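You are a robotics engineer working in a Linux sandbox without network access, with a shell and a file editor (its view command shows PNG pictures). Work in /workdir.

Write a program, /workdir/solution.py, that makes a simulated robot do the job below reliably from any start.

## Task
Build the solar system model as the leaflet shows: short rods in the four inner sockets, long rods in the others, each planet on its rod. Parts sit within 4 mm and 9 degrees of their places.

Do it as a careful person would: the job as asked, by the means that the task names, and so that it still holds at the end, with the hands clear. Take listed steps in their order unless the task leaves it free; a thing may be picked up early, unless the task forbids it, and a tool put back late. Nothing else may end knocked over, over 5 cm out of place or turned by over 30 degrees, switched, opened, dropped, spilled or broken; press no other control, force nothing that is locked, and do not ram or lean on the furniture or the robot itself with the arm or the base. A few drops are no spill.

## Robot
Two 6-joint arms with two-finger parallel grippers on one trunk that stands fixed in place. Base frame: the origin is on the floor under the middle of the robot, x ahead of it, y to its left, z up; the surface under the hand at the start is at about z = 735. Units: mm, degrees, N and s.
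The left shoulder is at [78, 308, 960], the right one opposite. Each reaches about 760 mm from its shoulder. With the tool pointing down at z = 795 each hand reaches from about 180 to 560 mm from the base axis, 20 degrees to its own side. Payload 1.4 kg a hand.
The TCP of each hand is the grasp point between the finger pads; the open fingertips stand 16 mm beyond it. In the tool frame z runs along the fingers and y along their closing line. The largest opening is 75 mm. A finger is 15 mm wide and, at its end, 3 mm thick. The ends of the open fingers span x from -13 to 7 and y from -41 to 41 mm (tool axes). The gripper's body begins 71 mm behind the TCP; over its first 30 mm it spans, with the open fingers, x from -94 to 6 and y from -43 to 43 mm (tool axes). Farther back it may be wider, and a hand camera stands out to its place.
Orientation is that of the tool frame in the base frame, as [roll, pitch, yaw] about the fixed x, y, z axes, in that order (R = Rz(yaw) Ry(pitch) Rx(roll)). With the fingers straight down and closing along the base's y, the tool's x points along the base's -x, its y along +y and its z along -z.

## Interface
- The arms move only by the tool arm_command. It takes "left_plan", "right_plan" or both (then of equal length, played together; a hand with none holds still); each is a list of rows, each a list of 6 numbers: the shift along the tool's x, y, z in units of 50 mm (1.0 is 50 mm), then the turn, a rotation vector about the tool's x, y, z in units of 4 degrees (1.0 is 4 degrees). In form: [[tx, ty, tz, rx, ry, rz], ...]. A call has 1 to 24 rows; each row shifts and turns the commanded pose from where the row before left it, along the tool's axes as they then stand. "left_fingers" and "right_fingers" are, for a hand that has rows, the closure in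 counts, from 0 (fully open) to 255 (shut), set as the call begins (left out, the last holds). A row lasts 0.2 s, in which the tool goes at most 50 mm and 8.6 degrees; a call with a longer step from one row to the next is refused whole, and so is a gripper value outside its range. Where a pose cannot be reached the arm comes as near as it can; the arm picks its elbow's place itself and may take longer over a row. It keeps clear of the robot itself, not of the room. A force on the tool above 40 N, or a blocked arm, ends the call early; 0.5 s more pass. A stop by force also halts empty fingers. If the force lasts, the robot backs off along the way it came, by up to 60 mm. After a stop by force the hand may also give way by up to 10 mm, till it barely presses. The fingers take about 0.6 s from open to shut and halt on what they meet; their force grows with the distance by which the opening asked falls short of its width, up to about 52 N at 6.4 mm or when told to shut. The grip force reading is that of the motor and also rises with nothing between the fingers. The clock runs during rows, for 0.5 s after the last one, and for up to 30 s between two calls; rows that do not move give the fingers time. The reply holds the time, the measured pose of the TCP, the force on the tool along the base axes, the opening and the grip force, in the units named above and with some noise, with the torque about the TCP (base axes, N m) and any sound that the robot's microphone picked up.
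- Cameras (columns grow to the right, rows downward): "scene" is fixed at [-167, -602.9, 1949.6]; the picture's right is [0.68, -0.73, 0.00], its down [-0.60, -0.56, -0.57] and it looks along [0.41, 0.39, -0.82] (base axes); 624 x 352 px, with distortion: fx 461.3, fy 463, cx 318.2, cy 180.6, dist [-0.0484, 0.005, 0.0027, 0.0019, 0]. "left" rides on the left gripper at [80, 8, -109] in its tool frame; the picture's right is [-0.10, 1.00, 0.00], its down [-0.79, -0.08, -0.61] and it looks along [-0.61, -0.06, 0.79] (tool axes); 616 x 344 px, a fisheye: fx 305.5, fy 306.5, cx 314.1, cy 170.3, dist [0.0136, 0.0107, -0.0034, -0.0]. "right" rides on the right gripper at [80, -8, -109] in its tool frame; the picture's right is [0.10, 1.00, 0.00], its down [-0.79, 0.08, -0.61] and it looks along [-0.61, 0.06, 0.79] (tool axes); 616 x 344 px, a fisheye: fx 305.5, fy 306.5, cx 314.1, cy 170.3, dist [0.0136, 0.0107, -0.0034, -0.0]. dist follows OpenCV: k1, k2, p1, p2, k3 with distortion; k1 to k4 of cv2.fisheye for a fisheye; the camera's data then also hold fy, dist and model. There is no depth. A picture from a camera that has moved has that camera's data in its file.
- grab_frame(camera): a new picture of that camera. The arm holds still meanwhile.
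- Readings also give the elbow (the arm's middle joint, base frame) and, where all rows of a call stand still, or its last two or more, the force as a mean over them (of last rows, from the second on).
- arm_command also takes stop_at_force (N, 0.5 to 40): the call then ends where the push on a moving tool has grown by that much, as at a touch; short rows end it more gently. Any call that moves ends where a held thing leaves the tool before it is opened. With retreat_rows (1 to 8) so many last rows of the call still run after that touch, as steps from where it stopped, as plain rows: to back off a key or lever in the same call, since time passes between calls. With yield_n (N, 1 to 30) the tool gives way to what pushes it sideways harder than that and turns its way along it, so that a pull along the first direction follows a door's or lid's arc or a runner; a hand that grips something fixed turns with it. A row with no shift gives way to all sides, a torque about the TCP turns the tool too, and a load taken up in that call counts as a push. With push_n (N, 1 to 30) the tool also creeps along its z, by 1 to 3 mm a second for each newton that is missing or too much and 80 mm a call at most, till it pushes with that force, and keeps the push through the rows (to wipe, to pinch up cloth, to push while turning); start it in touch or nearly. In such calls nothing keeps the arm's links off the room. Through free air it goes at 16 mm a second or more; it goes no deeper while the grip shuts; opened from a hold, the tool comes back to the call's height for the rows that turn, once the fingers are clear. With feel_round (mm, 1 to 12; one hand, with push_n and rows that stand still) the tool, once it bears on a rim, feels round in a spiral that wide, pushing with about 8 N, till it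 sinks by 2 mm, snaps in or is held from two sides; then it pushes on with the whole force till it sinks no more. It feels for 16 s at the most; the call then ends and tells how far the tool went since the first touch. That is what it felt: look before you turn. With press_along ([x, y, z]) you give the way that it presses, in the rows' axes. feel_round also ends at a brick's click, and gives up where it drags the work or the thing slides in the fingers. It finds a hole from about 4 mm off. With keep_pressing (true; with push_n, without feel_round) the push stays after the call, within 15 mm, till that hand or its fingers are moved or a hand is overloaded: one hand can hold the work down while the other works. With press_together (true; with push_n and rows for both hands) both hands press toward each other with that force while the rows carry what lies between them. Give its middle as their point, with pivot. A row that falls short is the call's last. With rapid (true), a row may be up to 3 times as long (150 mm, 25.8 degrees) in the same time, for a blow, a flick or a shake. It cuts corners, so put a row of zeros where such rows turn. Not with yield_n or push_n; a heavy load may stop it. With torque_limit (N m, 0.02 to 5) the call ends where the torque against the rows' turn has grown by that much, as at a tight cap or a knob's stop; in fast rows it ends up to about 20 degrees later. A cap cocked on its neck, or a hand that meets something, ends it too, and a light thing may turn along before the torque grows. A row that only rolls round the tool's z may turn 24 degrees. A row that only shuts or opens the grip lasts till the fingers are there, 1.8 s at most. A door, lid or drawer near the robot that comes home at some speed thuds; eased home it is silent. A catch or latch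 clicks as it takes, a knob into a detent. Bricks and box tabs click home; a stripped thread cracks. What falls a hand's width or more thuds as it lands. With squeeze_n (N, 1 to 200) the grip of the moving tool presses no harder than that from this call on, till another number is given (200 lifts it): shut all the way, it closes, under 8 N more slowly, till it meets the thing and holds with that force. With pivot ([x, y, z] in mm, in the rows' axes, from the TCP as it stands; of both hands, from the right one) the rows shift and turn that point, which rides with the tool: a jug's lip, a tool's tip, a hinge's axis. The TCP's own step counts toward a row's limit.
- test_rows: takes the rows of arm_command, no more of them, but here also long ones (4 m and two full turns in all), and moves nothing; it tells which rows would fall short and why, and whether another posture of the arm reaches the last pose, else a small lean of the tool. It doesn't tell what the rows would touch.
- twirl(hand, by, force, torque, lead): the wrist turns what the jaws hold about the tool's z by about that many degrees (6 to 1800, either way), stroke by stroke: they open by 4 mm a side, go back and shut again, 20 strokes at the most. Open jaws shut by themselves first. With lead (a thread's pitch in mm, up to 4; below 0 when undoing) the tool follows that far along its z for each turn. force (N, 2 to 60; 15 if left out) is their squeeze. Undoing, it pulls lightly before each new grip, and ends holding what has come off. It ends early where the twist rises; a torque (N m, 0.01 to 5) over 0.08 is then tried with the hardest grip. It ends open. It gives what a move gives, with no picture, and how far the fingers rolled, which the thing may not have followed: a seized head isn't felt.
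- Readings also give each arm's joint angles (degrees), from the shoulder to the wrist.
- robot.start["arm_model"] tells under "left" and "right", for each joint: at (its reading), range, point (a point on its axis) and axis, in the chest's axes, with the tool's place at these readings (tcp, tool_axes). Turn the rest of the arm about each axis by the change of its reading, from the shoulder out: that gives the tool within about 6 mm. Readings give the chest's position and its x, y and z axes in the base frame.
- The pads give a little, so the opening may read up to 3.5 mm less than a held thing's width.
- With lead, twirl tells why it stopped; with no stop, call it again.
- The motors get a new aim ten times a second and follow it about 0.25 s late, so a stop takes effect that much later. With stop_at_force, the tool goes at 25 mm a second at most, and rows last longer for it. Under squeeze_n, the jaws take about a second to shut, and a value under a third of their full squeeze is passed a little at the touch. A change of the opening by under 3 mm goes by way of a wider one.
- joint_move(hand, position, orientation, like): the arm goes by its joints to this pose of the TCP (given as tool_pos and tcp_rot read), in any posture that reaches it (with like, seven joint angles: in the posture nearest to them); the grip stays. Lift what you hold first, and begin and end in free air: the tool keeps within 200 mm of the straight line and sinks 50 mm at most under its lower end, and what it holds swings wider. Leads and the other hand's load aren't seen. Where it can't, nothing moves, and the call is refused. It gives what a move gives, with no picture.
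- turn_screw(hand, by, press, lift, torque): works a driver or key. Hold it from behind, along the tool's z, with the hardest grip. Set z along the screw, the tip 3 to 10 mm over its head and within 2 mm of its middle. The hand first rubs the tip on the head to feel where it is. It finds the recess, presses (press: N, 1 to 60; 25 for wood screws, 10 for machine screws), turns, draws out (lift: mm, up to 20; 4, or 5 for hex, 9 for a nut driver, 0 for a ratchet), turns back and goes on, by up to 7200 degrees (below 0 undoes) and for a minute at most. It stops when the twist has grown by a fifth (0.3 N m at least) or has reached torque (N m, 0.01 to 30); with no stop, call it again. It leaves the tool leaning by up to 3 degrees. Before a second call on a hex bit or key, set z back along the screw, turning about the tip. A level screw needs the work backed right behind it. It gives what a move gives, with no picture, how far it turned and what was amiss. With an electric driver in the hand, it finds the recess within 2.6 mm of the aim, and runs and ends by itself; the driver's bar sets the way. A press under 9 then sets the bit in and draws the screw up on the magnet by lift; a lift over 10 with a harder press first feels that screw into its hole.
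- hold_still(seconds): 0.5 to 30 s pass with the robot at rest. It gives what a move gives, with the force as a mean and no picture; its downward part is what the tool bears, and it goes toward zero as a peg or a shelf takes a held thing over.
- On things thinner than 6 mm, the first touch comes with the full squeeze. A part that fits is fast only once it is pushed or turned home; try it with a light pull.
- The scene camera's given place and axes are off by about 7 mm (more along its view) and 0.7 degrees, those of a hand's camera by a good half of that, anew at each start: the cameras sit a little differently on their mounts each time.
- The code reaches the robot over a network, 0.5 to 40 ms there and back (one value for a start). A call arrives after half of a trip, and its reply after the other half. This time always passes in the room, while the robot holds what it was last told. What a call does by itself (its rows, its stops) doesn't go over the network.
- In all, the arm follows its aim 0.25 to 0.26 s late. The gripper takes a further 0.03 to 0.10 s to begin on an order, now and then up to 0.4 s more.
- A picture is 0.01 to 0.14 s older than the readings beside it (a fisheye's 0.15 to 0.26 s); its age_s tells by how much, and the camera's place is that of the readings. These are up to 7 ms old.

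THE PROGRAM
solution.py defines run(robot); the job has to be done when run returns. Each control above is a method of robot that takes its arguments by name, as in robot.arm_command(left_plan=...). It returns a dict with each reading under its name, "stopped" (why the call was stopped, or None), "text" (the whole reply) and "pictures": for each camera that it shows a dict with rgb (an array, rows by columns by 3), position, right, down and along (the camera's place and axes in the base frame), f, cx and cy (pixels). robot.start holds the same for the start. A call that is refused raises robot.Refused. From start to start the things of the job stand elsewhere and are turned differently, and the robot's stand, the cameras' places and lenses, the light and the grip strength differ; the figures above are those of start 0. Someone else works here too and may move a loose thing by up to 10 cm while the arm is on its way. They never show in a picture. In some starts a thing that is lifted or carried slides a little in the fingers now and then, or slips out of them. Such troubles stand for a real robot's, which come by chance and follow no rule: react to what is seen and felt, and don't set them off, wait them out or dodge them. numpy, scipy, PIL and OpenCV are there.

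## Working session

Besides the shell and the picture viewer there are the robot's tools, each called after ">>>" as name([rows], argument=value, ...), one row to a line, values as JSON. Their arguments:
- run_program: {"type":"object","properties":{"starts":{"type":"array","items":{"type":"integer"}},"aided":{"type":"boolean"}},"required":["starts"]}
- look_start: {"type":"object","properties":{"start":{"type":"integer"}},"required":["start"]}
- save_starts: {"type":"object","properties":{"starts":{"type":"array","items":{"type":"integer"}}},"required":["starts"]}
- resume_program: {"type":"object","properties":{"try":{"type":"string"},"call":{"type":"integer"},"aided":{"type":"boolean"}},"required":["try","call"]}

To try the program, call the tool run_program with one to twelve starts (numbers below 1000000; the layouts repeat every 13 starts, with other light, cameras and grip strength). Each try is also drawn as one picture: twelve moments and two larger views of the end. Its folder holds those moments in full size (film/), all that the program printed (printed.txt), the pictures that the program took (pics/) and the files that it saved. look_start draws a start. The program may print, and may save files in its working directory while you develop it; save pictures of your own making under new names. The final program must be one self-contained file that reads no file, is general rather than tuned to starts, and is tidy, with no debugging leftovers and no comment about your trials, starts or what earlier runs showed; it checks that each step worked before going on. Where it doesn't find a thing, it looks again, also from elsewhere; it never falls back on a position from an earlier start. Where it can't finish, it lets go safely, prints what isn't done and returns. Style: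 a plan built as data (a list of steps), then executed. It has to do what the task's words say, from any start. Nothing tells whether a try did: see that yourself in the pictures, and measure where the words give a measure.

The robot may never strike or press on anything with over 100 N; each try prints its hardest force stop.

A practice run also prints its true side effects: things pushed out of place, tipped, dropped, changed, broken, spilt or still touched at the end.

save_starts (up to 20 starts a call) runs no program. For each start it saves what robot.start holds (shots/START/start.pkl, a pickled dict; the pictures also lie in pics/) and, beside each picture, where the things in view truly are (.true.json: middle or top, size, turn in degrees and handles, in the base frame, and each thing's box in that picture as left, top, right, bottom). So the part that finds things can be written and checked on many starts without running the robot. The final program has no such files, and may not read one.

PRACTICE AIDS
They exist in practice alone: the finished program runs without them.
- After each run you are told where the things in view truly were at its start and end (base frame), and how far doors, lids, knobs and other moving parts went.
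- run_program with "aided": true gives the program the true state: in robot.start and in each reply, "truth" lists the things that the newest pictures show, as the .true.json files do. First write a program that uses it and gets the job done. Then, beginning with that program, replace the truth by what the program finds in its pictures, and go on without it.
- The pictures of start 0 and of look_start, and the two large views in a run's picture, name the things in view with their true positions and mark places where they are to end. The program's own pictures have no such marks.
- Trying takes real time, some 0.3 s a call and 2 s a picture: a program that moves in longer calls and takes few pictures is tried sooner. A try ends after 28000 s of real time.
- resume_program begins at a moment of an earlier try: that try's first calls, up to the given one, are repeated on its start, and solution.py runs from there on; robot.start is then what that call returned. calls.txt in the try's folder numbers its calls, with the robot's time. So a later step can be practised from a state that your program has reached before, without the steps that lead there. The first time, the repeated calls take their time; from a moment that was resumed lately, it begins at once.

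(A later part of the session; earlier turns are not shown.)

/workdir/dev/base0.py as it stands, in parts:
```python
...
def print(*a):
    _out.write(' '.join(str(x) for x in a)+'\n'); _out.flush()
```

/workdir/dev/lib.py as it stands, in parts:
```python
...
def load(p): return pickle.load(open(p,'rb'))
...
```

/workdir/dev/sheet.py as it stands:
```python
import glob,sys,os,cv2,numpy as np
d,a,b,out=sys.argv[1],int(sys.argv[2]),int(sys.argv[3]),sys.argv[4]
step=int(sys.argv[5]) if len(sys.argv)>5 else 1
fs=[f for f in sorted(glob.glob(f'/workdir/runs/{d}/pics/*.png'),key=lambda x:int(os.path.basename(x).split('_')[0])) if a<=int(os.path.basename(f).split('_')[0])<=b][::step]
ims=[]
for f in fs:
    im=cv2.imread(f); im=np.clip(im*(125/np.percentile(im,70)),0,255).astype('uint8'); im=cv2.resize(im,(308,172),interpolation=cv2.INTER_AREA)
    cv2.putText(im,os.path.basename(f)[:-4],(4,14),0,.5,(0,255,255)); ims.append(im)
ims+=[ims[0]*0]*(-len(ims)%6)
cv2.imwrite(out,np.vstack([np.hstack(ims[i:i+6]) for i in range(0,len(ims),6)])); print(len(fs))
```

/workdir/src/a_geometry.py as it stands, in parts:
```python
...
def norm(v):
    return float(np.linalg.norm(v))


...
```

View /workdir/v/fin0.png

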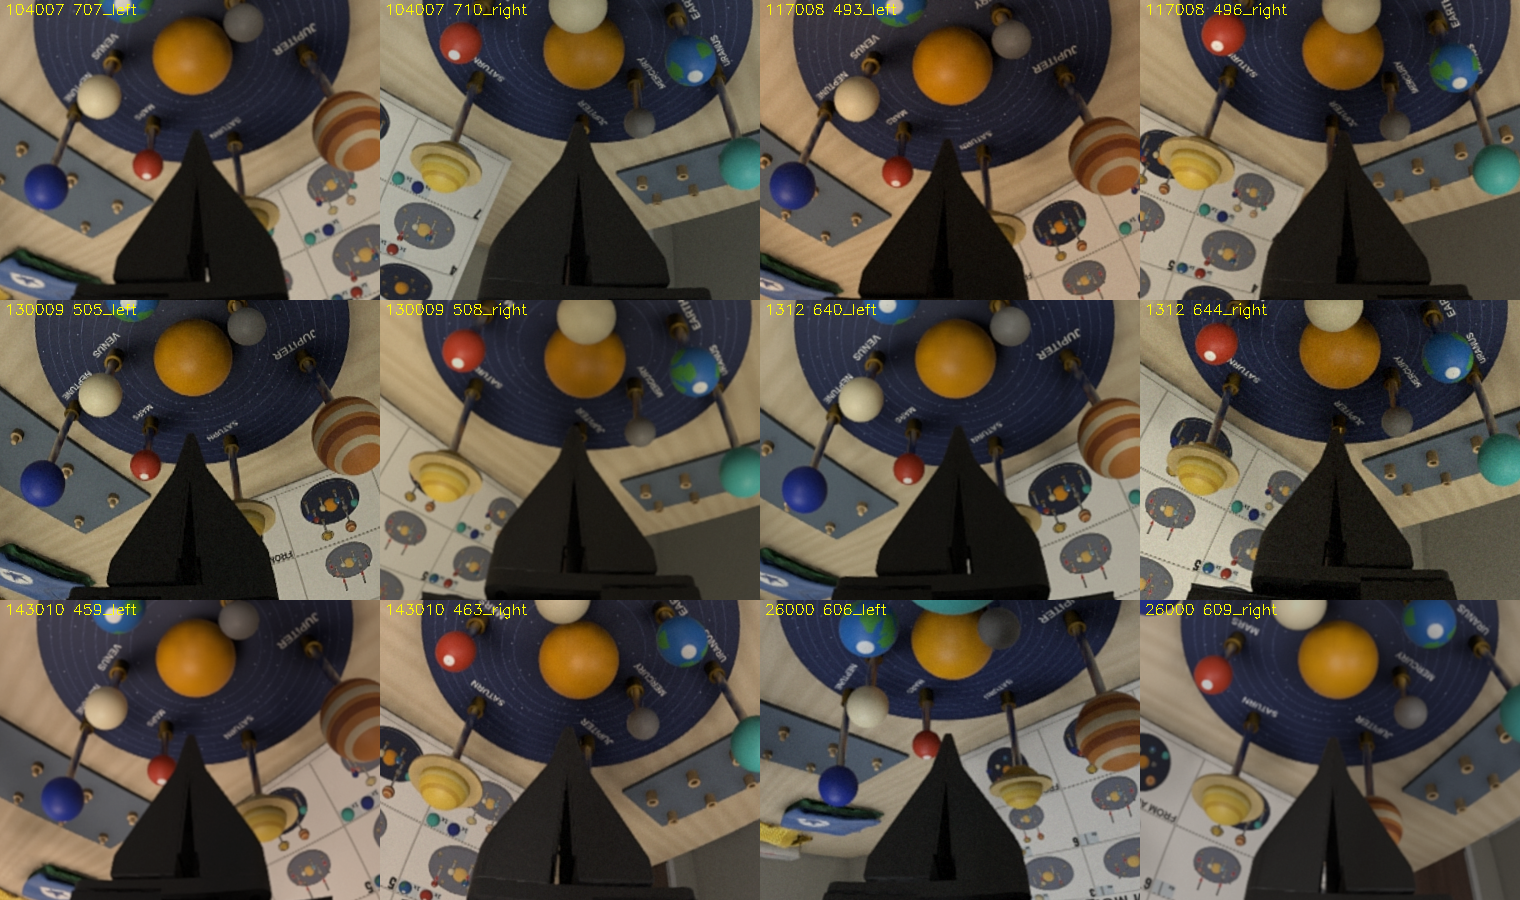

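View /workdir/v/fin1.png

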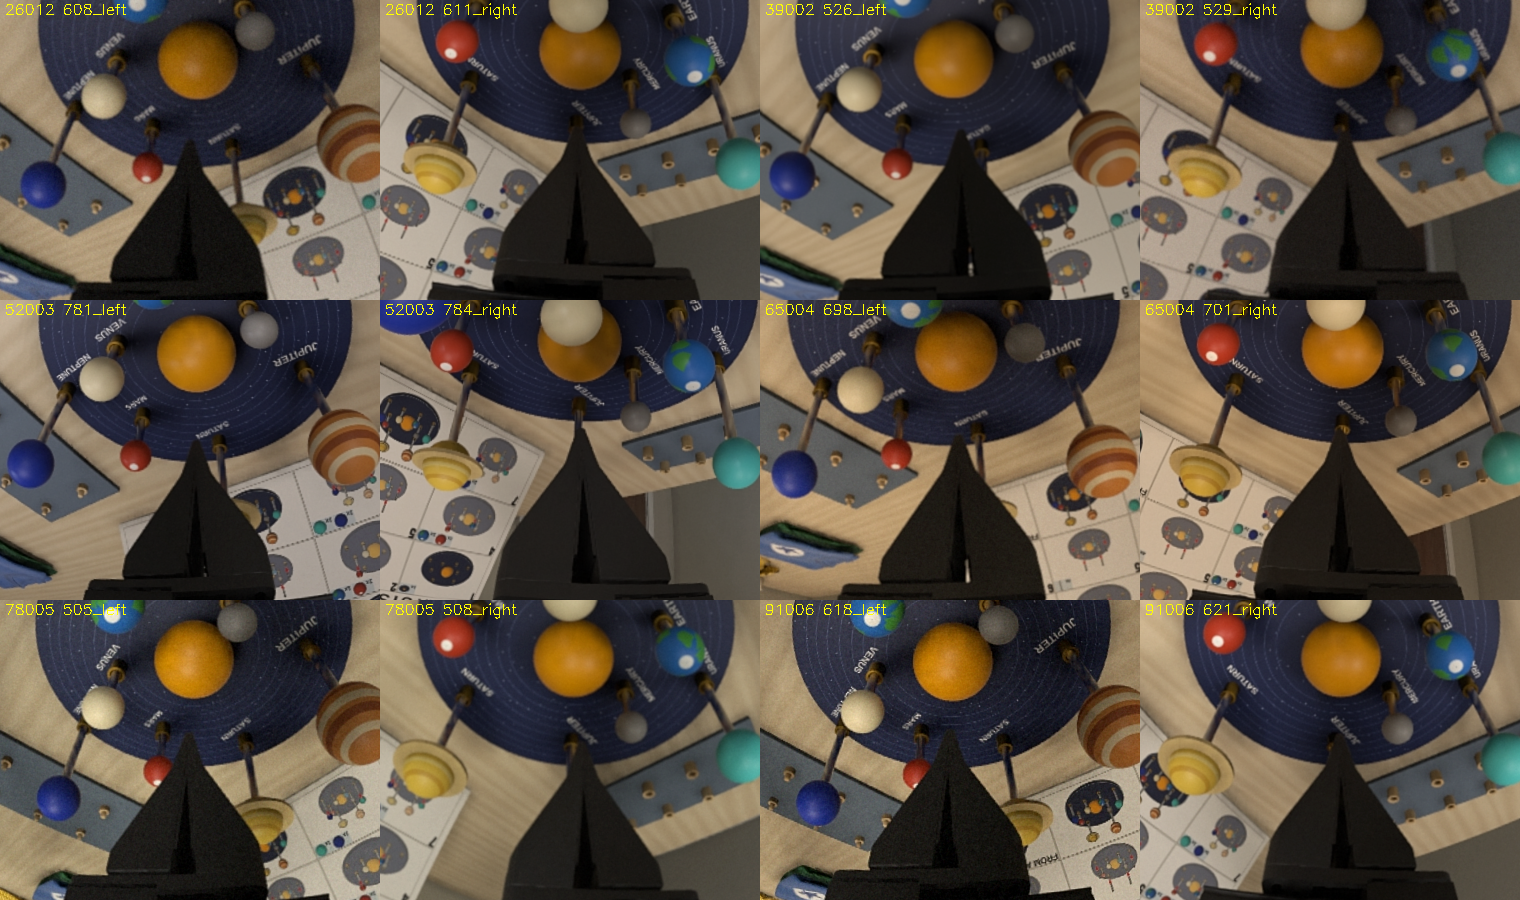

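```bash
cd /workdir; cat > dev/ev.py <<'E'
import glob,sys,os,cv2,json,numpy as np
rows=[]
for d in sorted(glob.glob('/workdir/runs/030_start*')):
    fs=sorted(glob.glob(d+'/pics/*.png'),key=lambda x:int(os.path.basename(x).split('_')[0]))[3:]
    P=np.array([json.load(open(f[:-4]+'.json'))['position'] for f in fs])
    sw=[i for i in range(8,len(fs)-2) if np.linalg.norm(P[i:i+2]-P[:2],axis=1).max()<15]
    print(d[-12:],[os.path.basename(fs[i]) for i in sw])
    if d.split('start')[1] in('26012','52003','65004'):
        for i in sw:
            ims=[]
            for f in fs[i-3:i]+fs[i+8:i+11]:
                im=cv2.imread(f); im=np.ascontiguousarray(np.clip(im*(125/np.percentile(im,70)),0,255).astype('uint8')[:260,158:458])
                cv2.putText(im,d.split('start')[1]+' '+os.path.basename(f)[:-4],(4,14),0,.5,(0,255,255)); ims.append(im)
            rows.append(np.hstack(ims))
cv2.imwrite('/workdir/v/ev.png',np.vstack(rows))
E
python dev/ev.py
```

```text
_start104007 []
_start117008 []
_start130009 []
30_start1312 []
_start143010 []
0_start26000 []
0_start26012 []
0_start39002 []
0_start52003 ['466_right.png']
0_start65004 ['452_right.png']
0_start78005 []
0_start91006 []
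```

View /workdir/v/ev.png

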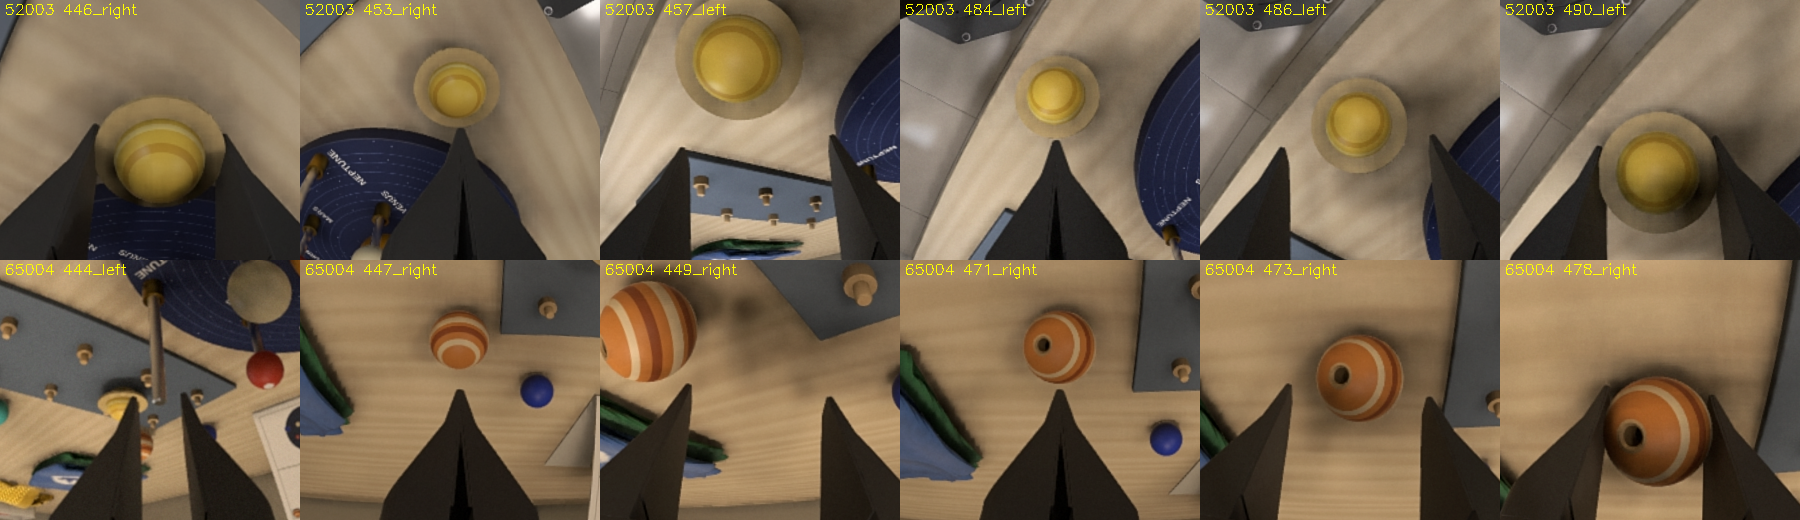

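```bash
cd /workdir; python dev/sheet.py 030_start26012 105 200 v/s26012.png; python dev/lint.py 2>&1 | tail -3; grep -n -E "open\(|pickle|truth|import " solution.py
```

```text
28
undefined around top
long []
['                print(f"{step}: {trouble}")', '        print(f"Stopped: {trouble}")', '    print("Not done: " + "; ".join(undone) if undone else "The model is built.")']
2:import collections
3:import contextlib
4:import itertools
5:import math
7:import cv2
8:import numpy as np
9:from scipy import ndimage
```

View /workdir/v/s26012.png

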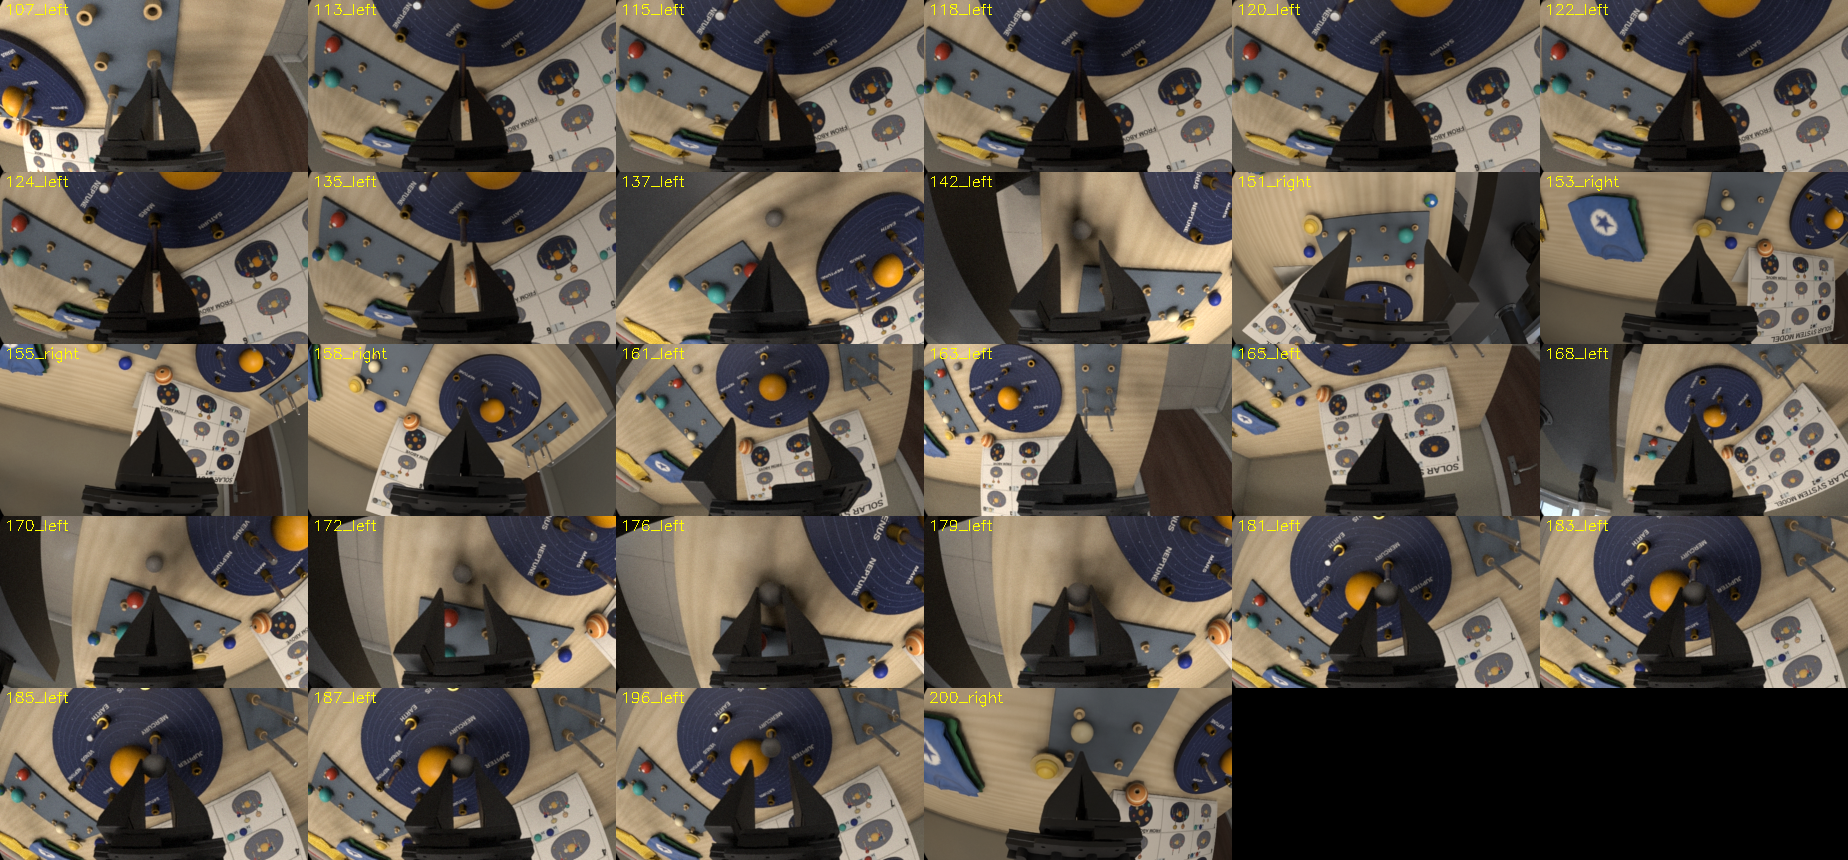

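```bash
cd /workdir; grep -n -w "around" solution.py; python dev/lint.py; python - <<'E'
import dis,builtins,types
src=open('/workdir/solution.py').read(); code=compile(src,'s','exec'); g={}; exec(code,g)
def walk(c):
    for i in dis.get_instructions(c):
        if i.opname=='LOAD_GLOBAL' and i.argval not in g and not hasattr(builtins,i.argval): print('missing',i.argval,c.co_name)
    for k in c.co_consts:
        if isinstance(k,types.CodeType): walk(k)
walk(code); print('checked')
E
md5sum solution.py
```

```text
1325:    core, limb, around = (view.sample(pixels + k * spokes, like).mean(1) for k in (0.4, 0.75, 1.3))
1328:    scores[i] = (core + limb) / 2 * np.maximum(edge, 0) * (1 + 0.5 * (limb - around))
1580:    z, around = np.linspace(-1, 1, 5000), np.arange(5000) * math.pi * (3 - math.sqrt(5))
1581:    axes = np.column_stack([np.sqrt(1 - z * z) * np.cos(around), np.sqrt(1 - z * z) * np.sin(around), z])
1591:AXES = np.array([turn(UP, around) @ turn([0, 1, 0], tilt) @ UP
1592:                 for tilt in np.arange(0, 181, 7.5) for around in range(0, 360, 10)])
1603:    around = np.arctan2(axes[..., 1], axes[..., 0]) / DEGREE
1604:    return np.round(tilts_of(axes) / 7.5).astype(int) * 36 + np.round(around / 10).astype(int) % 36
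1835:    around = circle(np.zeros(3), UP, planet.radius + 14, 12).points
1836:    level = np.all([floor_under(world, spots + offset) == spots[:, 2] for offset in around], 0)
unused: [('run', 2379)]
outline 777 {'eye'}
held_middle 1217 {'axis'}
undefined xy top
undefined yaw top
undefined pitch top
undefined tilt top
undefined around top
long []
['                print(f"{step}: {trouble}")', '        print(f"Stopped: {trouble}")', '    print("Not done: " + "; ".join(undone) if undone else "The model is built.")']
checked
fbd5bba8781951979a069d9b88d096b2  solution.py
```

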